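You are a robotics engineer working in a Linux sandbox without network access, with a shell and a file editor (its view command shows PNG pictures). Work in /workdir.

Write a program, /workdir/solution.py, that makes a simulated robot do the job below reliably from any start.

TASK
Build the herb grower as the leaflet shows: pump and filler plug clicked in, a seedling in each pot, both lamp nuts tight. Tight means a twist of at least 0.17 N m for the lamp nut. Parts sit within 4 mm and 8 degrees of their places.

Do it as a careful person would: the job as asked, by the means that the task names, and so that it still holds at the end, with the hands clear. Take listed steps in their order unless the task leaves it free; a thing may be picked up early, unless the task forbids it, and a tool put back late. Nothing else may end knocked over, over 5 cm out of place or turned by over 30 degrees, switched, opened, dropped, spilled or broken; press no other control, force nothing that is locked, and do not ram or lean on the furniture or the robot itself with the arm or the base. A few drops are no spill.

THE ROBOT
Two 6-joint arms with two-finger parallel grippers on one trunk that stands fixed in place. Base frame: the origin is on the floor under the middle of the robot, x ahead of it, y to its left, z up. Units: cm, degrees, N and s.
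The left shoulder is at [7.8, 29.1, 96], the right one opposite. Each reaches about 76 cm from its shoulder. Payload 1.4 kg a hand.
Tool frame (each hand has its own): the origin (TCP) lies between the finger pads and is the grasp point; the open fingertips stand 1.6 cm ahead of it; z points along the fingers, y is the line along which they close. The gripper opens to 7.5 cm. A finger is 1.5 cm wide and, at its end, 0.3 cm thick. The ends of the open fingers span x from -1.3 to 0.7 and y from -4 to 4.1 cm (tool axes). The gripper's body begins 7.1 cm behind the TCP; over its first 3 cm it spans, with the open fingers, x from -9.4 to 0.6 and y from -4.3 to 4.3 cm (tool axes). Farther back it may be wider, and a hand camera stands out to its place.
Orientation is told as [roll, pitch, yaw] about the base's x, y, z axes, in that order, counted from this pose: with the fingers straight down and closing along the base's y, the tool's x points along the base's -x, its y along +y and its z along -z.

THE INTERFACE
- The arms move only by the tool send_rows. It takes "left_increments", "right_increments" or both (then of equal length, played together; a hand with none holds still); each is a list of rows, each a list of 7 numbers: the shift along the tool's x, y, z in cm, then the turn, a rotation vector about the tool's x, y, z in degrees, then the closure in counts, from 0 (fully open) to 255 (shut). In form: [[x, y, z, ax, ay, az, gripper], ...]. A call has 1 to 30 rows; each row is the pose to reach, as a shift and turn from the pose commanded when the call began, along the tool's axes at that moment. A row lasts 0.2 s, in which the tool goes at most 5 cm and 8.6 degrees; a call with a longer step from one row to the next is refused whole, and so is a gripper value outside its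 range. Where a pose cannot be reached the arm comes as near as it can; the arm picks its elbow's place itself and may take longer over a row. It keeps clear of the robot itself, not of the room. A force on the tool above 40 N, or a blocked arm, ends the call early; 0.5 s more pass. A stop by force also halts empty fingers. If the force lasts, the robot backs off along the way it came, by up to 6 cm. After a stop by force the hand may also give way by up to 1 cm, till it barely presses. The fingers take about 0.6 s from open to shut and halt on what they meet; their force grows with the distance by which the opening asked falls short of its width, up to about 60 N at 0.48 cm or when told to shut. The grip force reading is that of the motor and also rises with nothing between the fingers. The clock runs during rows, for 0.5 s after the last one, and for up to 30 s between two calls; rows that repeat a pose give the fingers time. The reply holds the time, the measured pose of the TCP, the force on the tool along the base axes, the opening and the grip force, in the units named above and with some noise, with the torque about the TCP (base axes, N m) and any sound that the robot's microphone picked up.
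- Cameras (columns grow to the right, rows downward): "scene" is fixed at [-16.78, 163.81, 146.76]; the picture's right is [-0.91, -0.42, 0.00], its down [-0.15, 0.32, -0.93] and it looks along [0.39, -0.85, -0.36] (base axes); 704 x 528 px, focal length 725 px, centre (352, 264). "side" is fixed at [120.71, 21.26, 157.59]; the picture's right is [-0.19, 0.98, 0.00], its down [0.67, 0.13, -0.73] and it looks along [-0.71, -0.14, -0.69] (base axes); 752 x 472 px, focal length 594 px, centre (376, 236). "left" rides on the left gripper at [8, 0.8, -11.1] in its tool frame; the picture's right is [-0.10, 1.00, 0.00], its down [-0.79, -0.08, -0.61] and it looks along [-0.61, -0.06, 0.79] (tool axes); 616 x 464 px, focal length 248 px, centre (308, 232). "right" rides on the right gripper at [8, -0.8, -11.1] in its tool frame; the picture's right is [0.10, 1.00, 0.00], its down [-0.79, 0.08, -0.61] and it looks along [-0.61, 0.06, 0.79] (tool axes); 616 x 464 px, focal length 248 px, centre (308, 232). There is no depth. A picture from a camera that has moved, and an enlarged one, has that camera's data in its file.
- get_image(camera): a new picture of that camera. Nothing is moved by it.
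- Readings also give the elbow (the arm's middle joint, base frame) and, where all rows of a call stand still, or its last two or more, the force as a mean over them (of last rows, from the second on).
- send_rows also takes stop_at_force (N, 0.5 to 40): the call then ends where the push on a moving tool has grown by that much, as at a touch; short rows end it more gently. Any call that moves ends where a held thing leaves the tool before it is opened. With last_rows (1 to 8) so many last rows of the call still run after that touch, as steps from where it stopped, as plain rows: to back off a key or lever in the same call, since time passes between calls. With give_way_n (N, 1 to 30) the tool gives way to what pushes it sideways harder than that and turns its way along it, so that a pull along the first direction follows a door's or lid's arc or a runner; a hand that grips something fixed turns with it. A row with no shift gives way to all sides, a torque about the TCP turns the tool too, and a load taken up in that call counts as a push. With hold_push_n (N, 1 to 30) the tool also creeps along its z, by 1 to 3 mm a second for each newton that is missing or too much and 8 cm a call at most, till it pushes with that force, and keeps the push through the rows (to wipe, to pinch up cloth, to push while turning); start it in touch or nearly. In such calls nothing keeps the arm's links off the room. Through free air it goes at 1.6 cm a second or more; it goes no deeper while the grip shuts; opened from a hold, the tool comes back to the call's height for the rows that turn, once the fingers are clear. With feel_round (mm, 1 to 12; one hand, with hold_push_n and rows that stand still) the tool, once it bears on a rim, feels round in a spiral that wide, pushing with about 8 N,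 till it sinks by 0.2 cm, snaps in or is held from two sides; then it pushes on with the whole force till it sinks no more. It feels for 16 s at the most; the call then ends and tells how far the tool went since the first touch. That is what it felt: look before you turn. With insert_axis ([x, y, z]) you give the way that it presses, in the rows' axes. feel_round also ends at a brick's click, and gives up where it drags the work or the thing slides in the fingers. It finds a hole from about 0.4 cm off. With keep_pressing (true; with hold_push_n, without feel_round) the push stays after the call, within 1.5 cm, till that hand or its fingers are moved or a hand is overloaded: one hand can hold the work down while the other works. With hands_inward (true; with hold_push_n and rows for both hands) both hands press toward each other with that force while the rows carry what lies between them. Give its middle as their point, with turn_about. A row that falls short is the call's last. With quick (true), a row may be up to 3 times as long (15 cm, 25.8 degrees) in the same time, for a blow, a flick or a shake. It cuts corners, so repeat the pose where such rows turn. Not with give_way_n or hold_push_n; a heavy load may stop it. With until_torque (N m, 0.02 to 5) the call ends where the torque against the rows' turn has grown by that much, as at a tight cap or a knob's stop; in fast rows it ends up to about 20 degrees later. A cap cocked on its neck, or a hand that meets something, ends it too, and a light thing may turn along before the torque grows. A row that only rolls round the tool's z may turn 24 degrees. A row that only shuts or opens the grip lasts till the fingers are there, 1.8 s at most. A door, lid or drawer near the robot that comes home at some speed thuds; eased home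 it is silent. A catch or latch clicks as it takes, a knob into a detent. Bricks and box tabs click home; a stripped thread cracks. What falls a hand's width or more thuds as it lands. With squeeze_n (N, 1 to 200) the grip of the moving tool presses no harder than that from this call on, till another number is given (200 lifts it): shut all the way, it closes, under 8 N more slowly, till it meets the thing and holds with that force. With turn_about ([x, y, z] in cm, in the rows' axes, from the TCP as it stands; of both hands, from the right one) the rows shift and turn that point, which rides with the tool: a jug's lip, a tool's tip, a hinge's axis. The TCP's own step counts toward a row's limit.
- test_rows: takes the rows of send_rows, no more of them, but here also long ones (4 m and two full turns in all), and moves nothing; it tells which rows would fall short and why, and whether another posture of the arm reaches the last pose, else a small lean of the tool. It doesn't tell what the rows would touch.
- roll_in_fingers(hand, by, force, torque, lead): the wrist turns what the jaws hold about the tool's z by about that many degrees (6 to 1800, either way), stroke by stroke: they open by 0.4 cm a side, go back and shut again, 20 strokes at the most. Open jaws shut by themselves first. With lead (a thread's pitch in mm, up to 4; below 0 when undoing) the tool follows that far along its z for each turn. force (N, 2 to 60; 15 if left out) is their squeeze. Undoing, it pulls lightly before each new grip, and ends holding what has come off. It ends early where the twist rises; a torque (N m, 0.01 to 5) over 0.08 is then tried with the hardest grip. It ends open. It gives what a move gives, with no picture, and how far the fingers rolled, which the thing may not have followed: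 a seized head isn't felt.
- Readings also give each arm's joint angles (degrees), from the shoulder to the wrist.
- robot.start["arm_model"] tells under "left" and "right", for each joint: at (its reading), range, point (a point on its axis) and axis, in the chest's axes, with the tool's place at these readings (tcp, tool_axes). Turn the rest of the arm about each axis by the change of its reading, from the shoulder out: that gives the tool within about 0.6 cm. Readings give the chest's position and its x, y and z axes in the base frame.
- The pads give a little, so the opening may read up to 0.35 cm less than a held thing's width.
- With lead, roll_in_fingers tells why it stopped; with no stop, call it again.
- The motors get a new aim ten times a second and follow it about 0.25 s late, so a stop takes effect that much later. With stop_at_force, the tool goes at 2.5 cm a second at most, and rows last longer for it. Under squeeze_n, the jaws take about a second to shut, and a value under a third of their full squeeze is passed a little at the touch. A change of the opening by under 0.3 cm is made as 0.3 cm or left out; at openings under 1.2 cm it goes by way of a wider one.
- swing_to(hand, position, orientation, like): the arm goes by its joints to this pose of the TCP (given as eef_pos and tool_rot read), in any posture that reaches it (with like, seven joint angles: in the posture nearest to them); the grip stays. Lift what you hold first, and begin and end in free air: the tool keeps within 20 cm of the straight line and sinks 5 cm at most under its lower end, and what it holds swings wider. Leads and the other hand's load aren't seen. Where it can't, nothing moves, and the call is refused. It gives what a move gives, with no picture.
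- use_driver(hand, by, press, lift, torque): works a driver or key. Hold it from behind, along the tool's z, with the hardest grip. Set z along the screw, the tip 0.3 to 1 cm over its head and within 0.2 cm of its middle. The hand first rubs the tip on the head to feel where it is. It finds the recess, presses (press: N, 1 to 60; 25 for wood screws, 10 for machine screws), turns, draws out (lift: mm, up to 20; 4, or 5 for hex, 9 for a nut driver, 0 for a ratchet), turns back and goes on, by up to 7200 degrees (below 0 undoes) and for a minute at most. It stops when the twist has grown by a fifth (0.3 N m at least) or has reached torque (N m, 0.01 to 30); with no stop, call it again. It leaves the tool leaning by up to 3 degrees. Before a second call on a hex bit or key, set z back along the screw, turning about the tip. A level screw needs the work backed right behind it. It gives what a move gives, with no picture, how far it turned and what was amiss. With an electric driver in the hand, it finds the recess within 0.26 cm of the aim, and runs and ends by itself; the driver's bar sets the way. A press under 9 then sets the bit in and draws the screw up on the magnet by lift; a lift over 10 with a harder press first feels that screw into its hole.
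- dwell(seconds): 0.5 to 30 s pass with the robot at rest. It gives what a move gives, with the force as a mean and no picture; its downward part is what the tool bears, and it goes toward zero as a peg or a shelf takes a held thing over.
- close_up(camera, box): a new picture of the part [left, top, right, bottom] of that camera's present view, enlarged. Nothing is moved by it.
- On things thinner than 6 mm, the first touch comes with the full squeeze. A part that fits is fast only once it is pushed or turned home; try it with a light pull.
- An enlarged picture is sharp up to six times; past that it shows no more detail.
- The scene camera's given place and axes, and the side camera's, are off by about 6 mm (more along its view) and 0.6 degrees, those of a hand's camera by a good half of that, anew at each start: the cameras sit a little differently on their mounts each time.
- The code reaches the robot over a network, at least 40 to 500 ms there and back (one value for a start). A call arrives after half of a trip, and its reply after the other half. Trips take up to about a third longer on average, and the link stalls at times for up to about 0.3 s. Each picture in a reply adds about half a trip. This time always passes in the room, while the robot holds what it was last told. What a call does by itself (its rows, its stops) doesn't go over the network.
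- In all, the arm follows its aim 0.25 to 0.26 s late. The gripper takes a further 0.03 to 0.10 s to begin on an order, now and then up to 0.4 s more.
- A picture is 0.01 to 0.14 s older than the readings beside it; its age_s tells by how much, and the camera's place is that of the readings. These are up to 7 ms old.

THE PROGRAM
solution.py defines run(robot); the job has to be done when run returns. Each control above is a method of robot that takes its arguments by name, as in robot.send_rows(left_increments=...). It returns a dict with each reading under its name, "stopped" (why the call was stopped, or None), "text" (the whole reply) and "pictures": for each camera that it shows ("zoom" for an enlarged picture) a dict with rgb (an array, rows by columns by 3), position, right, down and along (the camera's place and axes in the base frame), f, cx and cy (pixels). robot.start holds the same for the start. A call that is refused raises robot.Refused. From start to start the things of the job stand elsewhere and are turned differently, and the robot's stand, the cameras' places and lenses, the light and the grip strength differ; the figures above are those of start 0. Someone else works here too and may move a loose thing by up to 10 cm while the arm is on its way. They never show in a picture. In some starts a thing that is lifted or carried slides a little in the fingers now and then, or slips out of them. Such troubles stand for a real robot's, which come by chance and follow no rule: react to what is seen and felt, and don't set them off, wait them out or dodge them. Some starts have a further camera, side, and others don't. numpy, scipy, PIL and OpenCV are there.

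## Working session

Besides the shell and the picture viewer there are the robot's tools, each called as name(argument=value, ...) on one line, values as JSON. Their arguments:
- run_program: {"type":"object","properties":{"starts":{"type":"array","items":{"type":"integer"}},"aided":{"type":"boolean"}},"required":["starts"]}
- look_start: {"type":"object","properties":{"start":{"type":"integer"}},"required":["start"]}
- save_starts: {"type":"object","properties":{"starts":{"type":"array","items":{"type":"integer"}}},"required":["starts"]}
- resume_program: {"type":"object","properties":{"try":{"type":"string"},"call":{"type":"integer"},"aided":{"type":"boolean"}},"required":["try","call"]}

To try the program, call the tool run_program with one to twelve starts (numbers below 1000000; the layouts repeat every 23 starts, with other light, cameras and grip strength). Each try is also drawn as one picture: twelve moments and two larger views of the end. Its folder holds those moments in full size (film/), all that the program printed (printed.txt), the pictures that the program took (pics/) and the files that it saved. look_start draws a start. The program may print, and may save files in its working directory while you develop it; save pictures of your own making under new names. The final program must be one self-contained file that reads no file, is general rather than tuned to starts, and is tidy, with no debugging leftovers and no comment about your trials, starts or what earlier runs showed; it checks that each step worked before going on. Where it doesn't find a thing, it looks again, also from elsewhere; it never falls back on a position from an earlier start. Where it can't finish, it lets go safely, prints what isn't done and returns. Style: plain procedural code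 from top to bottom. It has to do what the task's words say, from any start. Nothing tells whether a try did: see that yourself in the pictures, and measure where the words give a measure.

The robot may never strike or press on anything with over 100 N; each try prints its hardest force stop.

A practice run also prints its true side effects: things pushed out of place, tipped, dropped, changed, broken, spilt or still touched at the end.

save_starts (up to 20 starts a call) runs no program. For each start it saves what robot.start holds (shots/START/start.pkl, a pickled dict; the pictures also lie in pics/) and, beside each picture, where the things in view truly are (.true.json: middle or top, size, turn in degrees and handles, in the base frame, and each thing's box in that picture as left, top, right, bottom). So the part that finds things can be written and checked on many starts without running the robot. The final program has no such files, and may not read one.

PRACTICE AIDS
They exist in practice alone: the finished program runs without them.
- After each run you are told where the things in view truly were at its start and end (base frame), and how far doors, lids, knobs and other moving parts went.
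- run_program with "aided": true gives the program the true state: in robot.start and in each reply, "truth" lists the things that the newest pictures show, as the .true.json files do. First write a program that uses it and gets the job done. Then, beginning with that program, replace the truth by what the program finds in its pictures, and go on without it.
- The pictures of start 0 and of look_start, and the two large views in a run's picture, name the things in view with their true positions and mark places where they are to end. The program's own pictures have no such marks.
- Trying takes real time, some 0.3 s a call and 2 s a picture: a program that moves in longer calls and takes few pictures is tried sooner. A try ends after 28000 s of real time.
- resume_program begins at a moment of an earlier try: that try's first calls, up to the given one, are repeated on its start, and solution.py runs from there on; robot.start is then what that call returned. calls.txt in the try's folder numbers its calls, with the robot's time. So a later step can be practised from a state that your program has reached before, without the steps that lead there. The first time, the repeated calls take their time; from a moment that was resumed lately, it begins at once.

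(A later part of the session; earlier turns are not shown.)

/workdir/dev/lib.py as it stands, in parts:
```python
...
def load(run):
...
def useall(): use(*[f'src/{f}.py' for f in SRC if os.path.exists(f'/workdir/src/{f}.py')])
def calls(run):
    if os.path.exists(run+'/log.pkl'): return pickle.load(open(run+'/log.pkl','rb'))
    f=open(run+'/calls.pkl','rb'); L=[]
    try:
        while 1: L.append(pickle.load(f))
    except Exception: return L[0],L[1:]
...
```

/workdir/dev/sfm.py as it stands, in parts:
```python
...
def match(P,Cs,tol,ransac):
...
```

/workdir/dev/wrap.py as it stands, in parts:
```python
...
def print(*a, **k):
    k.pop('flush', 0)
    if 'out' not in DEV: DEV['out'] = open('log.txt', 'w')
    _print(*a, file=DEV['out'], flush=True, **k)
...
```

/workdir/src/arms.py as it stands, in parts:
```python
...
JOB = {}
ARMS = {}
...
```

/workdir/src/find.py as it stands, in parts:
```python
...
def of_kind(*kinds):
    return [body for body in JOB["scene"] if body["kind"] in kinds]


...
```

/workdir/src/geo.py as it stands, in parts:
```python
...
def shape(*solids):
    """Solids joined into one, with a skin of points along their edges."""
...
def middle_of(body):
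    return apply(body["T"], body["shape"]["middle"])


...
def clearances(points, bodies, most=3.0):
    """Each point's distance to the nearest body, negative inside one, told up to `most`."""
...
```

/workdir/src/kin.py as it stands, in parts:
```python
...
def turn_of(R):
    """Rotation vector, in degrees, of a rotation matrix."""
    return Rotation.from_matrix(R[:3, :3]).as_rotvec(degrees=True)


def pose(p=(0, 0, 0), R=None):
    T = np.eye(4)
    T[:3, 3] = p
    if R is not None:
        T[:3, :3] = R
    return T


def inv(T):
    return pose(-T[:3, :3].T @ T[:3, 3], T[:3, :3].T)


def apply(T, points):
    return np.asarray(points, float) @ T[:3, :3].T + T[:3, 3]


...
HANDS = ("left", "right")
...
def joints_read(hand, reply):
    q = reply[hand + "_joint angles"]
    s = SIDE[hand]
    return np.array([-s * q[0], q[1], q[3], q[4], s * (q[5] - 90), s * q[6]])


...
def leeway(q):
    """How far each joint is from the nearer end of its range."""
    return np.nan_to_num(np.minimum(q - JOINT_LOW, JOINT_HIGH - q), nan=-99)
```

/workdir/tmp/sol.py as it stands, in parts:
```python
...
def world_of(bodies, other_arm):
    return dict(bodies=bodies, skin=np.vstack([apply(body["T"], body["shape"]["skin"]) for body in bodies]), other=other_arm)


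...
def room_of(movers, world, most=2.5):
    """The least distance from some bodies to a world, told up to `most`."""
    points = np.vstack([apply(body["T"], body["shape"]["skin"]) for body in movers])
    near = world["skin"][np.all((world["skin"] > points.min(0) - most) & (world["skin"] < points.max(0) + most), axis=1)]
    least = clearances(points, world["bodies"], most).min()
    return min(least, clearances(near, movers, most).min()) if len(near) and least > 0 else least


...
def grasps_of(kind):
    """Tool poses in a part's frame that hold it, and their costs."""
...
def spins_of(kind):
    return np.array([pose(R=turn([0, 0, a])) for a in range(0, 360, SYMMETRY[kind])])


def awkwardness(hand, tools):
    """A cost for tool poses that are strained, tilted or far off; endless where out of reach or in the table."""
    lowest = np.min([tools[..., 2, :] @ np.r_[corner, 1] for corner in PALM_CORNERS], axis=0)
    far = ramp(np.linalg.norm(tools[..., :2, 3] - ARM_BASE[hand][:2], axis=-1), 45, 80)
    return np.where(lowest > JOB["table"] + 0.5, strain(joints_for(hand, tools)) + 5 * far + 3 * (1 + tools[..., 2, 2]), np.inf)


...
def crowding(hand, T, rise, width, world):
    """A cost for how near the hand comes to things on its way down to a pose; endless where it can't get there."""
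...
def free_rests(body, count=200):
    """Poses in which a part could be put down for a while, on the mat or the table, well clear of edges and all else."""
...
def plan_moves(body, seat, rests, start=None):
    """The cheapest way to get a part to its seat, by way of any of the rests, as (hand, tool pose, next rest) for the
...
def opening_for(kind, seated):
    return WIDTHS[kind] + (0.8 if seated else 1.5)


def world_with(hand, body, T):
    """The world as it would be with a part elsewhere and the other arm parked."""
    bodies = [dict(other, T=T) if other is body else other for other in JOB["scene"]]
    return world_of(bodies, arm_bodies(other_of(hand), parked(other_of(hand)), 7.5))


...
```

```bash
cd /workdir && awk '/^\[70[0-9] /{p=1} p' runs/048_start18/log.txt | grep -vE "^Trouble|home|WATCH|fingers|twist|kept" | cut -c1-220 | head -50; grep -E "site|take nut" runs/048_start18/log.txt | cut -c1-200; grep -A22 "found" runs/048_start18/log.txt | head -24 | cut -c1-150; tail -1 runs/048_start18/log.txt
```

```text
[715 1202s]   refit tank n293 m0.44 w0.58 err [-0.05 -0.07 -0.07] tilt 0.1/0 |
[715 1202s] TROUBLE no way was found to get the nut to its seat
[718 1208s]   refit tank n246 m0.42 w0.61 err [-0.   -0.07 -0.07] tilt 0.1/0 |
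      [42.62 -8.83 75.42] 4 nut 2 g4.1 s0.86 m0.85| nut 95 g3.6 s0.95 m0.52| nut 95 g3.7 s0.95 m0.49|
[727 1224s] looked 4 missing [] nut err [ -9.4  -36.54 -18.84] tilt 0.0/0
[727 1224s] TROUBLE no way was found to get the nut to its seat
[729 1224s]   refit tank n341 m0.61 w0.51 err [-0.09 -0.05 -0.01] tilt 0.1/0 |
      [42.59 -8.78 75.56] 4 nut 2 g4.2 s0.82 m0.92| nut 58 g4.4 s0.88 m0.66| nut 119 g4.3 s0.86 m0.64|
[737 1239s] looked 4 missing [] nut err [ -9.36 -36.44 -18.84] tilt 0.0/0
[737 1239s] TROUBLE no way was found to get the nut to its seat
[739 1239s]   refit tank n340 m0.59 w0.50 err [-0.12 -0.03  0.01] tilt 0.1/0 |
      [42.62 -8.77 75.41] 4 nut 0 g4.2 s0.84 m0.97| nut 91 g3.6 s0.91 m0.54| nut 98 g3.7 s0.90 m0.48|
[747 1256s] looked 4 missing [] nut err [ -9.37 -36.46 -18.84] tilt 0.0/0
[747 1256s] TROUBLE no way was found to get the nut to its seat
[749 1256s]   refit tank n374 m0.63 w0.54 err [-0.06  0.01 -0.02] tilt 0.1/0 |
      [42.64 -8.71 75.39] 4 nut 1 g4.1 s0.84 m0.92| nut 57 g4.2 s0.86 m0.63| nut 118 g4.1 s0.88 m0.55|
[757 1271s] looked 4 missing [] nut err [ -9.36 -36.41 -18.84] tilt 0.0/0
[757 1271s] TROUBLE no way was found to get the nut to its seat
[759 1271s]   refit tank n381 m0.59 w0.55 err [-0.06  0.04 -0.03] tilt 0.1/0 |
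      [42.64 -8.77 75.5 ] 4 nut 1 g4.3 s0.85 m0.93| nut 74 g3.7 s0.89 m0.45| nut 78 g3.7 s0.92 m0.43|
[767 1287s] looked 4 missing [] nut err [ -9.35 -36.43 -18.84] tilt 0.0/0
[767 1287s] TROUBLE no way was found to get the nut to its seat
[769 1287s]   refit tank n445 m0.64 w0.61 err [-0.06  0.05 -0.01] tilt 0.0/0 |
      [42.63 -8.8  75.5 ] 4 nut 4 g4.2 s0.84 m0.92| nut 90 g3.8 s0.91 m0.46| nut 89 g3.7 s0.92 m0.47|
[777 1303s] looked 4 missing [] nut err [ -9.37 -36.47 -18.84] tilt 0.0/0
[777 1303s] TROUBLE no way was found to get the nut to its seat
[779 1303s]   refit tank n408 m0.59 w0.62 err [-0.05  0.06 -0.02] tilt 0.1/0 |
      [42.62 -8.77 75.5 ] 4 nut 1 g4.1 s0.83 m0.94| nut 104 g3.3 s0.89 m0.56| nut 99 g3.3 s0.88 m0.51|
[787 1318s] looked 4 missing [] nut err [ -9.35 -36.44 -18.84] tilt 0.0/0
[787 1318s] TROUBLE no way was found to get the nut to its seat
Not done: nut, because no way was found to get the nut to its seat.
[788 1325s] END 1
FINAL plug [ 0.  -0.1  8.7] 0 | pot [10.5 -0.2  5.3] 0 | pot [-5.1 -0.1  5.3] 0 | pot [-10.6  -0.1   5.3] 0 | pot [5.2 0.  5.3] 0 | tank [0. 0. 3.] 0 | bar [ 0.   0.  18.2] 0 | nut [-15.2   0.   19.3] 0 | post [15.2 -0.1
[435 692s] site [ 37.05 -20.16  74.46] 19.43 19.43
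[435 692s] site [42.66 -8.75 75.37] None None
[457 731s] site [ 37.05 -20.16  74.46] 19.43 19.43
[457 731s] site [42.66 -8.75 75.37] None None
[502 808s] site [ 37.05 -20.16  74.46] 19.43 19.43
[502 808s] site [42.66 -8.75 75.37] None None
[621 1005s] take nut left 23.85 [ 37.05 -20.16  74.46] tilt 0 tool [ 0.74 -0.21 -0.64] rest False
[77 147s] found 
   tank m0.89 w0.92 1 err [-0.07 -0.1  -0.1 ] tilt 0.0/0 
   deck m0.91 w0.96 1 err [-0.08 -0.08 -0.09] tilt 0.0/0 
   bar m0.97 w0.96 1 err [-0.08 -0.09 -0.12] tilt 0.0/0 
   plug m0.95 w0.96 0 err [-0.04 -0.1  -0.07] tilt 9.9/9 
   nut m0.98 w0.92 1 err [-0.05 -0.06 -0.14] tilt 0.0/0 
   nut m0.98 w0.95 1 err [ 5.56 11.35  0.77] tilt 0.0/0 
   pot m0.98 w0.92 1 err [-0.06 -0.1  -0.1 ] tilt 0.0/0 
   pot m0.99 w0.95 1 err [-0.08 -0.09 -0.09] tilt 0.0/0 
   pot m0.99 w0.98 1 err [-0.15 -0.13 -0.08] tilt 0.0/0 
   pot m1.00 w0.96 1 err [-0.05 -0.09 -0.09] tilt 0.0/0 
   pump m0.92 w0.92 1 err [-0.18 -0.12 -0.04] tilt 92.0/92 
   seedling m0.92 w0.85 1 err [-0.08 -0.04 -0.09] tilt 0.0/0 
   seedling m0.95 w0.89 1 err [-0.05  0.   -0.08] tilt 0.0/0 
   seedling m0.94 w0.87 1 err [ 0.01 -0.06 -0.09] tilt 0.0/0 
   seedling m0.92 w0.84 1 err [-0.05 -0.04 -0.09] tilt 0.0/0 
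   post m0.71 w0.59 1 err [-0.07  0.   -0.14] tilt 90.0/90 
   post m0.57 w0.53 1 err [-0.04 -0.05 -0.15] tilt 90.0/90
[77 147s] kept STEP
[79 147s]   refit tank n1750 m0.77 w0.83 err [-0.01 -0.09 -0.12] tilt 0.0/0 |
[79 147s] WATCH tank 1750 0.77 0.83 |
   plan pump 37.8 171 
      l 0 [54.15 59.   75.34] tilt 91 th -45 c3.8 [ 42.  57.  79.  15. -39. -49.] 
--
FINAL plug [ 0.  -0.1  8.7] 0 | pot [10.5 -0.2  5.3] 0 | pot [-5.1 -0.1  5.3] 0 | pot [-10.6  -0.1   5.3] 0 | pot [5.2 0.  5.3] 0 | tank [0. 0. 3.] 0 | bar [ 0.   0.  18.2] 0 | nut [-15.2   0.   19.3] 0 | post [15.2 -0.1 11. ] 0 | post [-15.2   0.   11. ] 0 | deck [ 0.  -0.1  6.8] 0 | seedling [10.7 -0.1  6.9] 0 | seedling [ 5.2 -0.1  6.9] 0 | seedling [-5.  -0.1  6.9] 0 | seedling [-10.7   0.    6.9] 0 | pump [0. 0. 3.] 0 |
```

```bash
cd /workdir && ls runs/048_start18/*.pkl | tr '\n' ' '; cat > dev/t30.py <<'E'
from lib import *
useall()
def say(*a): print(*a)
def truly(*a): return ''
for f in sys.argv[1:]:
  J,A=pickle.load(open(f,'rb')); JOB.update(J); ARMS.update(A)
  tank=of_kind('tank')[0]; print(f,'tank',tank['T'][:3,3],turn_of(tank['T']), 'mat', of_kind('mat')[0]['T'][:3,3], JOB['table'], JOB['mat'])
  for nut in of_kind('nut'):
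    print('nut',middle_of(nut),'in tank frame',apply(inv(tank['T']),middle_of(nut)), [(b['kind'],round(float(clearances(middle_of(nut)[None],[b],9)[0]),1)) for b in JOB['scene'] if b is not nut and clearances(middle_of(nut)[None],[b],9)[0]<8])
    p=plan_moves(nut,nut['T'],[]); print('  plan',p and (p[0],p[1][:3,2],p[3]))
E
python dev/t30.py runs/048_start18/state_77.pkl runs/048_start18/state_4[23]*.pkl; cat src/hand.py
```

```text
runs/048_start18/calls.pkl runs/048_start18/state_107.pkl runs/048_start18/state_142.pkl runs/048_start18/state_154.pkl runs/048_start18/state_170.pkl runs/048_start18/state_182.pkl runs/048_start18/state_217.pkl runs/048_start18/state_228.pkl runs/048_start18/state_240.pkl runs/048_start18/state_251.pkl runs/048_start18/state_262.pkl runs/048_start18/state_275.pkl runs/048_start18/state_285.pkl runs/048_start18/state_290.pkl runs/048_start18/state_330.pkl runs/048_start18/state_341.pkl runs/048_start18/state_354.pkl runs/048_start18/state_364.pkl runs/048_start18/state_377.pkl runs/048_start18/state_387.pkl runs/048_start18/state_399.pkl runs/048_start18/state_410.pkl runs/048_start18/state_422.pkl runs/048_start18/state_433.pkl runs/048_start18/state_445.pkl runs/048_start18/state_485.pkl runs/048_start18/state_500.pkl runs/048_start18/state_531.pkl runs/048_start18/state_548.pkl runs/048_start18/state_563.pkl runs/048_start18/state_597.pkl runs/048_start18/state_607.pkl runs/048_start18/state_619.pkl runs/048_start18/state_632.pkl runs/048_start18/state_713.pkl runs/048_start18/state_715.pkl runs/048_start18/state_727.pkl runs/048_start18/state_737.pkl runs/048_start18/state_747.pkl runs/048_start18/state_757.pkl runs/048_start18/state_767.pkl runs/048_start18/state_77.pkl runs/048_start18/state_777.pkl runs/048_start18/state_77.pkl tank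 [51.93 12.4  74.8 ] [-0.01 -0.   89.97] mat [54.9 12.3  0. ] 73.85810854260582 74.75810854260583
nut [ 37.05 -20.16  74.46] in tank frame [-32.57  14.86  -0.33] [('table', 0.6), ('mat', 1.8), ('rack', 6.5), ('seedling', 5.0)]
  plan ('right', array([ 0.26, -0.  , -0.97]), np.float64(19.942540153567254))
nut [42.66 -8.75 75.37] in tank frame [-21.15   9.26   0.57] [('table', 1.5), ('mat', 0.6), ('rack', 0.9)]
  plan None
runs/048_start18/state_422.pkl tank [51.94 12.58 74.85] [-0.04  0.11 90.2 ] mat [54.9 12.3  0. ] 73.85810854260582 74.75810854260583
nut [ 37.05 -20.16  74.46] in tank frame [-32.69  15.    -0.45] [('table', 0.6), ('mat', 1.8), ('rack', 6.5)]
  plan ('right', array([-0.,  0., -1.]), np.float64(19.434745179378922))
nut [42.66 -8.75 75.37] in tank frame [-21.3    9.36   0.48] [('table', 1.5), ('mat', 0.6), ('rack', 0.9)]
  plan None
runs/048_start18/state_433.pkl tank [51.94 12.54 74.81] [-0.03  0.12 90.09] mat [54.9 12.3  0. ] 73.85810854260582 74.75810854260583
nut [ 37.05 -20.16  74.46] in tank frame [-32.68  14.95  -0.41] [('table', 0.6), ('mat', 1.8), ('rack', 6.5)]
  plan ('right', array([-0.,  0., -1.]), np.float64(19.434745179378922))
nut [42.66 -8.75 75.37] in tank frame [-21.28   9.32   0.52] [('table', 1.5), ('mat', 0.6), ('rack', 0.9)]
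  plan None


# ---------------------------------------------------------------- the shape of an arm

def finger(side):
    """One finger, from cross-sections given as (z, x from, x to, thickness); its pad lies in y = 0."""
    def through(*sections):
        return solid([(x, side * y, z) for z, x0, x1, thick in sections for x in (x0, x1) for y in (0, thick)], BLACK)
    return shape(through((1.55, -0.7, 0.4, 0.25), (0.8, -1.25, 0.7, 0.35), (-1.3, -2.65, 0.75, 0.65)),
                 through((-1.3, -2.65, 0.75, 0.65), (-5.1, -5.8, 0.9, 2.2)),
                 through((-4.0, -5.0, 0.8, 1.7), (-5.2, -9.9, 0.9, 2.2), (-7.0, -9.9, 0.9, 2.2)))


def palm(side):
    lens = pose([8.0, 0.76 * side, -11.1], turn([0, 0, 5.6 * side]) @ turn([0, -37.7, 0]))
    return shape(solid(block(5.15, 4.3, -8.3, -6.3, x=-4.3), BLACK),
                 solid(block(1.2, 1.6, -10.5, -8.3, x=-8.3), BLACK),
                 solid(block(3.0, 3.0, -19.8, -8.3, x=-4.4, bevel=1.75), BLACK),
                 solid(block(4.7, 0.6, -12.6, -11.5, x=3.3, y=0.5 * side), BLACK),
                 solid(apply(lens, block(1.2, 1.2, -2.7, -0.2)), BLACK))


FINGERS = {side: finger(side) for side in (-1, 1)}
PALMS = {hand: palm(SIDE[hand]) for hand in HANDS}
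PALM_CORNERS = [(x, y, -6.3) for x in (-9.45, 0.85) for y in (-4.3, 4.3)] + [(9.1, 0, -10.6), (10.6, 0, -12.5)]
WRIST_SHAPE = shape(solid(block(3.3, 3.6, -3.3, 4.4), BLACK), solid(block(3.5, 3.0, 3.0, 10.5, x=-6.8), BLACK))
FOREARM_SHAPE = shape(solid(block(3.5, 3.3, -4.0, 2.0, x=-2.5) + block(3.0, 3.3, 23.0, 25.0), WHITE))
UPPER_ARM_SHAPE = shape(solid(block(3.8, 4.2, -4.0, 30.0), WHITE))
TRUNK = shape(solid(block(12, 42, 78, 86, x=4), BLACK), solid(block(8, 8, 0, 78, x=2), BLACK))


def hand_bodies(hand, T, width):
    return [dict(kind="hand", shape=PALMS[hand], T=T)] + \
           [dict(kind="hand", shape=FINGERS[side], T=T @ pose([0, side * width / 2, 0])) for side in (-1, 1)]


def arm_bodies(hand, q, width):
    T, places, axes = chain(hand, q)
    bodies = hand_bodies(hand, T, width)
    for i, link in enumerate((UPPER_ARM_SHAPE, FOREARM_SHAPE, WRIST_SHAPE)):
        z = unit(places[i + 2] - places[i + 1])
        x = np.array([axes[1, 1] * z[2], -axes[1, 0] * z[2], axes[1, 0] * z[1] - axes[1, 1] * z[0]])
        bodies.append(dict(kind="arm", shape=link, T=pose(places[i + 1], np.array([x, axes[1], z]).T)))
    return bodies
```

```bash
cd /workdir && sed -n '/def find_fittings/,$p' src/ground.py; sed -n 1,30p src/ground.py; ls shots/18/pics; python -c "
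import cv2,numpy as np
im=cv2.imread('shots/18/pics/000_right.png'); im2=cv2.imread('shots/18/pics/000_left.png')
cv2.imwrite('tmp/g.png',cv2.resize(np.hstack([im2,im]),None,fx=1.5,fy=1.5))"
```

```text
def find_fittings(views):
    """The mat, and on it the seedlings' rack and the two sticks that the posts lie on."""
    top = JOB["mat"] = JOB["table"] + 0.9
    found = [find_slab(views, "mat", 42, 16, top - 3, top, -1, JOB["on table"])]
    inside = ndimage.binary_erosion(off_by(found, top - 0.5) < 0, iterations=10)
    learn_gains(views, np.c_[MAP[inside], np.full(inside.sum(), top)][::7], MAT_RGB, 50)
    found.append(find_slab(views, "rack", 11.2, 2.3, top - 1, top + 1.5, 1, inside))
    for _ in range(2):
        found.append(find_slab(views, "stick", 5.6, 0.45, top - 1, top + 0.8, 1, inside & (off_by(found[1:], top) > 2.5)))
    return found


def learn_gains(views, points, colour, percentile):
    """Set each camera's gains so that a surface has its known colour."""
    for camera in {view["camera"] for view in views}:
        seen = [colour[None]]
        for view in (view for view in views if view["camera"] == camera):
            pixels, depth = project(view, points)
            u, v = pixels[in_picture(view, pixels, depth)].astype(int).T
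            rgb = view["rgb"][v, u]
            seen.append(rgb[~view["hidden"][v, u] & (rgb[:, 0] > 1.1 * rgb[:, 2] + 8)])
        JOB["lenses"][camera]["gain"][:] = colour / np.percentile(np.vstack(seen), percentile, axis=0)
        print('   gain',camera,JOB["lenses"][camera]["gain"])  # DEV


# ---------------------------------------------------------------- the table

WOOD_RGB, MAT_RGB = np.array([193.0, 161.0, 108.0]), np.array([145.0, 133.0, 101.0])
CELL = 0.3
MAP_CORNER, MAP_SIZE = np.array([-15.0, -96.0]), (370, 640)
MAP = np.stack(np.indices(MAP_SIZE), axis=2) * CELL + MAP_CORNER


def from_above(view, image, z):
    """A picture laid onto the map of the level plane at a height."""
    lens = np.array([[view["f"], 0, view["centre"][0]], [0, view["f"], view["centre"][1]], [0, 0, 1]])
    H = lens @ inv(view["eye"]["T"])[:3] @ np.array([[0, CELL, MAP_CORNER[0]], [CELL, 0, MAP_CORNER[1]], [0, 0, z], [0, 0, 1]])
    return cv2.warpPerspective(image, H, MAP_SIZE[::-1], flags=cv2.INTER_LINEAR | cv2.WARP_INVERSE_MAP)


def sharpness(view, z):
    """How well a view would show each cell of the map, from 0 to 1."""
    C = view["eye"]["T"]
    depth = (MAP - C[:2, 3]) @ C[:2, 2] + (z - C[2, 3]) * C[2, 2]
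    return np.float32((depth > 5) / np.maximum(7 * depth / view["f"], 1) ** 2)


def relief(views, heights):
    """For each cell of the map: the height at which the views agree best about the grain there, and how well."""
    grains, weights = [], []
    for view in views:
        weights.append(from_above(view, np.float32(~view["hidden"]), np.mean(heights)) * sharpness(view, np.mean(heights)))
        grey = np.log(view["rgb"].mean(2, dtype=np.float32) + 8)
000_left.json
000_left.png
000_left.true.json
000_right.json
000_right.png
000_right.true.json
000_scene.json
000_scene.png
000_scene.true.json
000_side.json
000_side.png
000_side.true.json
```

View /workdir/tmp/g.png

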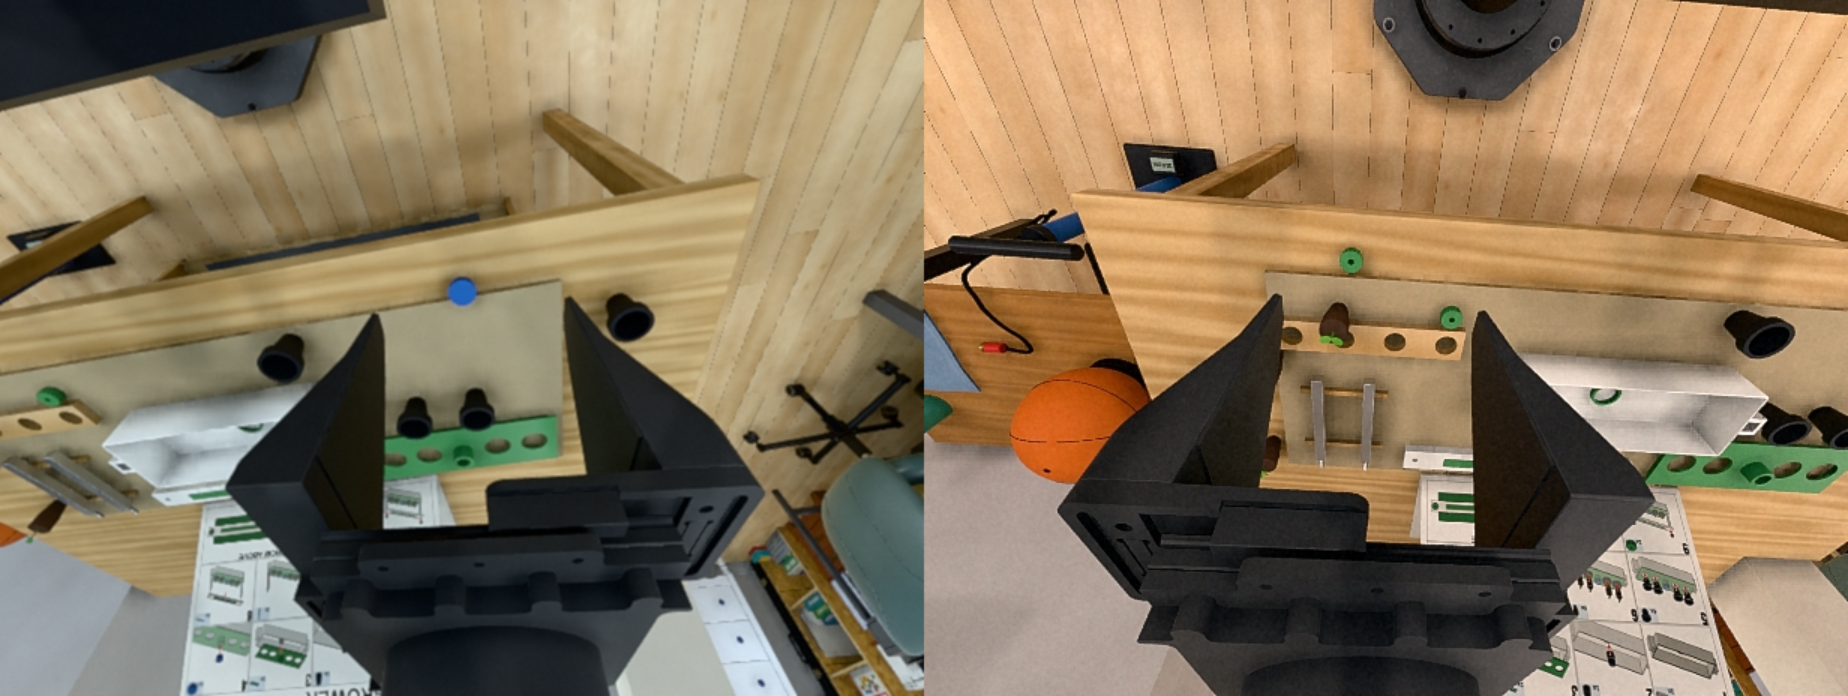

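```bash
cd /workdir && cat > dev/t31.py <<'E'
from lib import *
useall()
def say(*a): print(*a)
def truly(*a): return ''
for f in sys.argv[2:]:
  J,A=pickle.load(open(f,'rb')); JOB.update(J); ARMS.update(A)
  tank=of_kind('tank')[0]; kind=sys.argv[1]
  for b in of_kind(kind):
    print(f,kind,middle_of(b),b['T'][:3,2],JOB['table'], [(o['kind'],round(float(room_of([b],world_of([o],[]),9)),1)) for o in JOB['scene'] if o is not b and room_of([b],world_of([o],[]),9)<8])
    grasps,costs=grasps_of(kind); tools=b['T']@spins_of(kind)@grasps[:,None]
    for hand in HANDS:
        a=awkwardness(hand,tools)+costs[:,None]; w=world_with(hand,b,b['T']); idx=np.argsort(a.ravel())[:np.isfinite(a).sum()]
        res=[]
        for i in idx[:400]:
            k,s=divmod(i,a.shape[1]); c=crowding(hand,tools[k,s],5,opening_for(kind,False),w)
            if c<np.inf: res.append((round(a[k,s]+c,1),round(np.degrees(np.arctan2(-grasps[k][2,0],-grasps[k][2,2])))))
        print(' ',hand,len(idx),'feasible',len(res),sorted(res)[:5],sorted({r[1] for r in res}))
    for i in range(2):
        t=time.time(); p=plan_moves(b,tank['T']@pose([0,0,.77]),free_rests(b)); print('  plan',p and (p[0],p[1][:3,2],p[3]),time.time()-t)
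E
OMP_NUM_THREADS=1 python dev/t31.py pump runs/048_start1/state_77.pkl runs/048_start15/state_77.pkl | cut -c1-300
```

```text
runs/048_start1/state_77.pkl pump [59.48 57.66 75.1 ] [ 0.71 -0.7  -0.04] 73.87978893765094 [('table', -0.2), ('mat', 4.5), ('deck', 5.1)]
  left 74 feasible 0 [] []
  right 0 feasible 0 [] []
  plan None 0.7768144607543945
  plan None 0.6709372997283936
runs/048_start15/state_77.pkl pump [45.55 51.91 75.15] [ 0.97 -0.24 -0.06] 74.00609793860056 [('table', -0.3), ('mat', 0.8), ('pot', 6.3)]
  left 74 feasible 0 [] []
  right 0 feasible 0 [] []
  plan None 0.6823740005493164
  plan None 0.781810998916626
```

```bash
cd /workdir && grep -E "^(UPPER_ARM|ELBOW_ZERO|FOREARM|HAND|WRIST|SHOULDER|CRANK|ARM_BASE)" src/kin.py; cat > dev/t32.py <<'E'
from lib import *
import re
useall()
for run in sorted(glob.glob('runs/%s_start*'%sys.argv[1])):
    s,L=calls(run); out=[]; kind=None; cur=None
    for line in open(run+'/log.txt'):
        m=re.match(r'\[(\d+) \d+s\] take (\w+) (\w+) ([\d.]+)',line)
        if m: kind,hand,cost=m[2],m[3],float(m[4]); cur=[kind,hand[0],cost,99,99,0]; out.append(cur)
        m=re.match(r'\[(\d+) \d+s\] +(peck|down)',line)
        if m and cur:
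            q=joints_read(hand,L[int(m[1])-1][2]); cur[3]=min(cur[3],q[2]); cur[4]=min(cur[4],np.delete(leeway(q),2).min()); cur[5]+=1
    print(run[5:],*['%s/%s c%d e%d l%d n%d |'%tuple(c) for c in out if c[5] and (c[3]<50 or c[4]<10 or c[5]>3)])
E
python dev/t32.py 048; python dev/t32.py 038
```

```text
HANDS = ("left", "right")
ARM_BASE = {"left": np.array([6.0, 30.0, 96.0]), "right": np.array([6.0, -30.0, 96.0])}
SHOULDER_OUT, UPPER_ARM, FOREARM, ELBOW_ZERO, WRIST, HAND, CRANK = 2.0, 26.4, 25.224, 13.76, 7.4, 16.63, 4.4
048_start1 pump/l c18 e35 l13 n7 | plug/l c18 e39 l8 n2 | pot/l c19 e49 l42 n1 | post/r c30 e30 l26 n4 | post/r c32 e34 l26 n6 | bar/r c34 e71 l41 n4 | nut/r c22 e60 l29 n10 |
048_start13 pump/l c17 e39 l15 n5 | pot/l c18 e45 l32 n1 | pot/l c18 e47 l28 n1 | pot/l c18 e47 l13 n1 | nut/r c21 e49 l26 n4 |
048_start14 pump/l c18 e55 l17 n12 | plug/l c18 e46 l15 n8 | pot/l c19 e49 l44 n1 |
048_start15 pump/l c18 e47 l20 n3 | deck/l c24 e83 l64 n4 | deck/l c23 e46 l12 n1 | plug/l c18 e43 l12 n3 | pot/l c19 e46 l41 n1 | pot/l c17 e49 l16 n1 | pot/l c18 e46 l17 n1 | seedling/r c20 e43 l53 n1 | seedling/r c19 e43 l35 n1 | post/r c29 e19 l27 n8 | post/r c31 e19 l27 n5 |
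048_start16 pot/l c18 e45 l14 n1 | bar/r c41 e52 l44 n4 |
048_start17 pump/l c18 e45 l19 n2 | pot/l c19 e40 l35 n1 | pot/l c18 e45 l32 n1 | pot/l c18 e46 l21 n1 | pot/l c18 e43 l16 n1 | seedling/r c20 e46 l54 n1 | seedling/r c20 e44 l36 n1 |
048_start18 pump/l c18 e56 l33 n7 | plug/l c18 e46 l10 n7 | pot/l c18 e47 l33 n1 | pot/l c18 e49 l28 n1 | seedling/r c22 e45 l54 n1 |
048_start19 pump/l c18 e47 l21 n2 | plug/l c18 e49 l16 n3 | seedling/r c24 e47 l24 n1 | nut/l c22 e65 l20 n5 | nut/r c22 e57 l26 n7 |
048_start20 pump/l c18 e43 l33 n2 | plug/l c19 e37 l13 n2 | pot/l c19 e46 l39 n1 | seedling/r c21 e49 l57 n1 | nut/l c26 e61 l18 n5 |
048_start21 plug/l c18 e56 l14 n4 | seedling/r c26 e36 l40 n1 | nut/l c21 e44 l10 n48 |
048_start3 pump/l c19 e43 l44 n2 | plug/l c21 e49 l44 n2 | pot/l c20 e46 l50 n1 | post/l c26 e42 l41 n1 | bar/r c52 e54 l19 n9 |
048_start6 pump/l c18 e46 l34 n7 | plug/l c19 e41 l26 n7 | pot/l c19 e39 l33 n1 | pot/l c18 e46 l25 n1 | pot/l c17 e46 l20 n1 | post/r c26 e41 l41 n1 | post/l c26 e35 l42 n1 |
038_start0 deck/l c24 e80 l50 n5 | seedling/r c20 e48 l47 n1 | nut/r c24 e48 l25 n2 |
038_start1 deck/l c24 e73 l50 n5 | plug/l c19 e40 l10 n10 | pot/l c19 e47 l41 n1 |
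038_start10 pump/l c18 e45 l18 n2 | plug/l c18 e42 l6 n2 | pot/l c18 e42 l28 n1 | pot/l c18 e47 l15 n1 | pot/l c17 e48 l14 n1 |
038_start11 plug/l c19 e51 l11 n4 |
038_start12 pump/l c18 e34 l12 n2 | plug/l c19 e41 l10 n2 | pot/l c19 e47 l41 n1 | pot/l c18 e49 l19 n1 |
038_start2 pump/l c18 e38 l15 n2 | plug/l c19 e42 l11 n2 | pot/l c19 e47 l41 n1 | seedling/r c21 e46 l53 n1 | seedling/r c21 e48 l57 n1 | seedling/r c20 e47 l38 n1 |
038_start3 pump/l c19 e47 l48 n2 | plug/l c22 e46 l43 n3 | pot/l c20 e45 l49 n1 | post/r c29 e59 l30 n40 | post/r c28 e51 l33 n4 | post/l c26 e43 l42 n1 |
038_start5 pump/l c19 e96 l34 n4 |
038_start6 pump/l c19 e53 l37 n12 | pump/l c23 e36 l24 n4 | pump/l c22 e36 l25 n3 | pump/l c23 e31 l21 n10 |
038_start7 seedling/r c20 e37 l48 n1 |
038_start8 plug/l c18 e49 l14 n3 | pot/l c18 e48 l17 n1 | seedling/r c20 e49 l57 n1 | seedling/r c21 e49 l47 n1 | post/l c24 e99 l27 n10 | nut/r c22 e39 l26 n2 |
038_start9 seedling/r c20 e49 l57 n1 | seedling/r c20 e44 l43 n1 | bar/r c42 e45 l41 n3 |
```

```bash
cd /workdir && cat > dev/t33.py <<'E'
import re,sys,glob,collections
S=collections.defaultdict(list)
for pat in sys.argv[1:]:
  for run in sorted(glob.glob('runs/%s_start*'%pat)):
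    cur=None
    for line in open(run+'/log.txt'):
        m=re.match(r'\[(\d+) \d+s\] kept (holding (\w+)|first stud)',line)
        if m: cur=[]; S[m[3] or 'stud2'].append(cur)
        m=re.match(r'\[(\d+) \d+s\] +peck \[(.*?)\] touch \[(.*?)\] landed \[(.*?)\]',line)
        if m and cur is not None:
            a=[float(x) for x in m[2].split()]
            if abs((a[0]**2+a[1]**2)**.5-.5)>.012: cur.append(1)
for k,v in S.items(): print(k,sorted(len(c) for c in v if c))
E
python dev/t33.py 048; grep -h -E "TROUBLE" runs/048_*/log.txt | sed 's/.*TROUBLE//' | sort | uniq -c | sort -rn
```

```text
pump [1, 1, 1, 1, 1, 2, 2, 4, 5, 5, 5, 9]
deck [1, 1, 1, 1, 1, 1, 1, 1, 1, 3, 3, 3, 3, 4]
plug [1, 1, 1, 1, 1, 2, 2, 2, 3, 5, 5, 6]
pot []
seedling []
post [1, 1, 1, 1, 1, 1, 1, 1, 1, 1, 1, 1, 1, 1, 1, 1, 1, 1, 2, 2, 2, 4, 4, 4, 4, 6]
bar [1, 1, 1, 1, 1, 1, 1, 1, 1, 1, 7]
stud2 [1, 1, 1, 1, 1, 1, 1, 1, 1, 2, 2]
nut [1, 1, 1, 1, 1, 1, 2, 2, 2, 3, 4, 4, 5, 8, 17, 19]
     13  the bar can't be drawn nearer
      8  the tank isn't where it was
      8  the bar can't be found
      8  no way was found to get the nut to its seat
      8  a pose is out of the right arm's reach
      6  no way was found to get the pump to its seat
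      3  the bar doesn't sit on its seat
      2  the post can't be put there as it is held
      2  the deck doesn't sit on its seat
      2  stopped in row 6 (right hand): the held thing left the tool; the commanded pose is now the measured one
      2  stopped in row 6 (left hand): the held thing left the tool; the commanded pose is now the measured one
      1  the pump lies otherwise than it seemed to
      1  the pump isn't where it was
      1  the pot isn't where it was
      1  the post isn't where it was
      1  the nut doesn't go into its seat
      1  the deck isn't where it was
      1  the bar isn't where it was
      1  stopped in row 10 (right hand): the held thing left the tool; the commanded pose is now the measured one
      1  no way was found to get the post to its seat
```

```bash
cd /workdir && for p in "14:deck isn" "18:pot isn" "18:bar isn" "3:post isn" "15:pump isn" "13:lies oth" "13:no way"; do s=${p%%:*}; echo "== $p"; grep -vE "^Trouble|home|WATCH|fingers|kept|^      [lr] " runs/048_start$s/log.txt | grep -m1 -B5 -A7 "${p#*:}" | cut -c1-190; done
```

```text
== 14:deck isn
[153 315s]   refit pump n273 m0.99 w0.97 err [ 0.01  0.02 -0.03] tilt 0.7/0 | tank n725 m0.73 w0.74 err [-0.07 -0.02  0.04] tilt 0.0/0 |
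[153 315s] seat pump [-0.08 -0.05 -0.08] [-0.49  0.53 -0.01]
[155 315s]   refit tank n1319 m0.80 w0.78 err [-0.04 -0.01 -0.  ] tilt 0.0/0 |
[155 315s] take deck left 24.95 [64.44 34.45 76.33] tilt 0 tool [ 0.48 -0.13 -0.87] rest False
[158 326s]   refit deck n557 m0.40 w0.12 err [ 0.03  2.94 -0.08] tilt 0.1/0 |
[158 326s] TROUBLE the deck isn't where it was
[160 326s]   refit tank n827 m0.65 w0.55 err [ 0.03  0.   -0.03] tilt 0.0/0 |
      [63.64 31.53 76.4 ] 4 deck 0 g158.8 s0.99 m0.97|
[168 340s] looked 4 missing [] deck err [-0.05  0.03 -0.07] tilt 0.0/0
[168 340s] take deck left 24.79 [63.65 31.53 76.33] tilt 0 tool [ 0.42 -0.   -0.91] rest False
[171 350s]   refit deck n602 m0.91 w0.86 err [-0.06 -0.04 -0.08] tilt 0.3/0 |
[179 364s] resync (1.1206437187426266, 1.6298635812650932)
[182 366s]   slip? held 0.90 best 0.00 (0.0, 0.0)
== 18:pot isn
[285 469s]   refit pot n252 m0.93 w0.63 err [ 0.02 -0.05 -0.07] tilt 0.2/0 | tank n128 m0.52 w0.45 err [-0.02  0.07 -0.06] tilt 0.1/0 |
[285 469s] seat pot [ 0.   -0.11  0.01] [-0.17 -0.06  0.04]
[287 469s]   refit tank n408 m0.63 w0.59 err [-0.02  0.02 -0.08] tilt 0.1/0 |
[287 469s] take pot left 17.91 [53.92 42.91 76.91] tilt 0 tool [ 0.  0. -1.] rest False
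[290 479s]   refit pot n212 m0.00 w0.00 err [-7.48  0.31  0.21] tilt 0.0/75 |
[290 479s] TROUBLE the pot isn't where it was
[292 479s]   refit tank n340 m0.46 w0.31 err [ 0.07  0.03 -0.09] tilt 0.1/0 |
      [61.31 42.57 76.66] 4 pot 75 g15.6 s0.88 m0.90| pot 174 g13.2 s0.68 m0.36| pot 73 g12.2 s0.60 m0.39|
[300 491s] looked 4 missing [] pot err [-0.11 -0.04  0.02] tilt 75.0/75
   plan pot 36.1 144 
[300 491s] take pot left 36.14 [61.29 42.56 76.72] tilt 75 tool [ 0.5  -0.03 -0.87] rest [46.59 33.98 76.16]
[303 500s]   refit pot n259 m1.00 w0.92 err [-0.23 -0.03  0.01] tilt 75.2/75 |
[314 515s]   slip? held 0.87 best 0.00 (0.0, 0.0)
== 18:bar isn
[553 894s]   refit bar n424 m0.83 w0.79 err [-0.29  0.26 -0.12] tilt 0.7/0 |
[557 901s] pulled [ 0.13  0.15  0.12 -0.12  0.42 -0.02] [ 3.7  0.8 -1.4]
[560 903s]   refit bar n411 m0.12 w0.02 err [-1.2  -0.21 -0.12] tilt 0.0/0 |
   draw 31.5 right [ 65.86 -10.88  76.62  62.31 -10.27  76.62] [ 0.24  0.53 -0.81] [ 0.   -0.   -7.41] [ 14.  73.  43.  40.  27. 105.]
[563 910s]   refit bar n683 m0.17 w0.02 err [-0.8  -0.14 -0.12] tilt 0.3/0 |
[563 910s] TROUBLE the bar isn't where it was
[565 910s]   refit tank n321 m0.52 w0.25 err [-0.03  0.04 -0.08] tilt 0.1/0 |
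      [66.61  5.01 75.43] 4 bar 1 g77.3 s0.97 m0.99|
[575 934s] looked 4 missing [] bar err [-0.03 -0.01 -0.19] tilt 0.0/0
   draw 27.4 right [ 69.18 -10.47  76.41  62.58 -10.41  76.4 ] [ 0.35  0.6  -0.72] [  0.    -0.   -14.82] [ 13.  75.  44.  27.  30. 105.]
[579 953s]   refit bar n457 m0.84 w0.78 err [-0.21  0.28 -0.19] tilt 0.5/0 |
[583 959s] pulled [-0.18 -0.02 -0.38 -0.16  2.21 -0.41] [ 2.6 -0.9  0.3]
[586 962s]   refit bar n331 m0.93 w0.85 err [-0.04 -0.1  -0.19] tilt 0.0/0 |
== 3:post isn
[436 646s] site [ 43.26 -28.51  75.02] 20.72 20.72
[436 646s] site [ 60.98 -47.1   74.45] 23.99 23.99
   plan post 55.1 88 
[436 646s] take post right 55.14 [ 65.68 -33.98  76.25] tilt 90 tool [ 0.42  0.   -0.91] rest [46.87  4.54 75.43]
[440 663s]   refit post n246 m0.91 w0.31 err [ 0.75  0.02 -0.15] tilt 90.4/90 |
[440 663s] TROUBLE the post isn't where it was
[442 663s]   refit tank n342 m0.66 w0.64 err [-0.05  0.25  0.  ] tilt 0.1/0 |
      [ 65.66 -33.89  76.59] 4 post 90 g21.0 s0.76 m0.77| post 89 g20.4 s0.74 m0.58| post 92 g18.1 s0.66 m0.53|
[450 673s] looked 4 missing [] post err [ 0.06  0.13 -0.15] tilt 90.0/90
[450 673s] site [ 43.26 -28.51  75.02] 20.72 20.72
[450 673s] site [ 60.98 -47.1   74.45] 23.99 23.99
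   plan post 51.0 94 
[450 673s] take post right 51.04 [ 65.66 -33.87  76.25] tilt 90 tool [ 0.64 -0.   -0.77] rest [46.45  7.09 75.43]
== 15:pump isn
[128 234s]   slip? held 0.66 best 0.84 (0.2826243405634221, 4.936365985879877)
[128 234s]   refit pump n107 m0.95 w0.79 err [-0.09  0.02 -0.26] tilt 96.7/93 |
[130 235s]   slip? held 0.85 best 0.00 (0.009040085062835861, 0.22423418672831144)
[130 235s]   refit pump n111 m0.95 w0.80 err [-0.16 -0.07 -0.29] tilt 92.0/88 |
[135 242s]   refit pump n207 m0.73 w0.22 err [ 0.23 -0.21  0.11] tilt 92.2/92 |
[135 242s] TROUBLE the pump isn't where it was
[136 242s]   refit tank n807 m0.61 w0.61 err [ 0.13 -0.08 -0.05] tilt 0.1/0 |
      [40.82 53.5  75.12] 4 pump 98 g8.9 s0.81 m0.94| pump 98 g8.8 s0.79 m0.95| pump 68 g8.2 s0.75 m0.59|
[144 253s] looked 4 missing [] pump err [ 0.02 -0.1  -0.18] tilt 98.3/92
   plan pump 36.4 193 
[144 253s] take pump left 36.4 [40.82 53.5  75.12] tilt 98 tool [ 0.53 -0.6  -0.6 ] rest [37.9  53.53 74.01]
[147 263s]   refit pump n241 m0.92 w0.78 err [ 0.01 -0.16 -0.16] tilt 92.4/92 |
[155 279s]   slip? held 0.90 best 0.00 (0.0, 0.0)
== 13:lies oth
   post m0.70 w0.67 1 err [-0.04  0.02 -0.04] tilt 90.0/90
[79 139s]   refit tank n1778 m0.76 w0.82 err [ 0.08 -0.01 -0.04] tilt 0.0/0 |
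   plan pump 51.0 178 
[79 139s] take pump left 50.96 [41.04 56.74 75.62] tilt 106 tool [-0.13 -0.09 -0.99] rest [46.89 34.05 76.35]
[82 146s]   refit pump n211 m0.81 w0.56 err [ 0.09  0.04 -0.01] tilt 111.0/107 |
[82 146s] TROUBLE the pump lies otherwise than it seemed to
[83 146s]   refit tank n881 m0.77 w0.66 err [ 0.14  0.03 -0.04] tilt 0.0/0 |
   plan pump 54.1 160 
[83 146s] take pump left 54.05 [40.99 56.74 75.59] tilt 110 tool [-0.13 -0.08 -0.99] rest [43.54 21.56 76.35]
[86 149s]   refit pump n206 m0.79 w0.53 err [ 0.1  -0.06 -0.03] tilt 112.0/107 |
[97 165s]   slip? held 0.83 best 0.00 (0.0, 2.699869328381916e-06)
[97 165s]   refit pump n100 m0.96 w0.84 err [ 0.02  0.04 -0.02] tilt 91.9/87 |
[102 171s]   refit pump n212 m0.55 w0.56 err [0.04 0.22 0.07] tilt 92.1/92 |
== 13:no way
[414 604s]   refit seedling n145 m0.93 w0.91 err [-0.02  0.07 -0.04] tilt 0.5/0 | tank n234 m0.64 w0.23 err [-0.11 -0.17 -0.01] tilt 0.0/0 |
[414 604s] seat seedling [ 0.13 -0.07  0.04] [-0.19 -0.45 -0.43]
[416 604s]   refit tank n759 m0.50 w0.54 err [-0.09 -0.18 -0.01] tilt 0.0/0 |
[416 604s] site [ 59.58 -13.48  75.47] 23.7 23.7
[416 604s] site [ 39.69 -11.14  75.46] 19.37 19.47
[416 604s] TROUBLE no way was found to get the post to its seat
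[418 604s]   refit tank n758 m0.49 w0.52 err [-0.08 -0.18 -0.01] tilt 0.0/0 |
      [ 60.6  -17.51  76.64] 4 post 91 g19.8 s0.74 m0.60| post 89 g19.2 s0.72 m0.35| post 91 g17.3 s0.61 m0.35|
      [ 32.56 -26.85  75.29] 3 post 86 g9.5 s0.39 m0.50| post 92 g9.0 s0.39 m0.49| post 94 g8.0 s0.39 m0.44|
      [ 32.98 -29.04  75.83] 2 post 90 g10.7 s0.38 m0.48| post 87 g10.0 s0.38 m0.47| post 83 g10.0 s0.38 m0.47|
      [ 60.6  -17.5   76.65] 4 post 91 g19.8 s0.74 m0.59| post 89 g19.2 s0.72 m0.34| post 91 g17.4 s0.62 m0.39|
      [ 32.58 -26.85  75.3 ] 3 post 86 g9.5 s0.39 m0.51| post 92 g8.9 s0.39 m0.48| post 94 g8.0 s0.39 m0.46|
      [ 32.99 -29.03  75.84] 2 post 90 g10.7 s0.38 m0.49| post 83 g10.1 s0.39 m0.47| post 86 g9.9 s0.38 m0.46|
```

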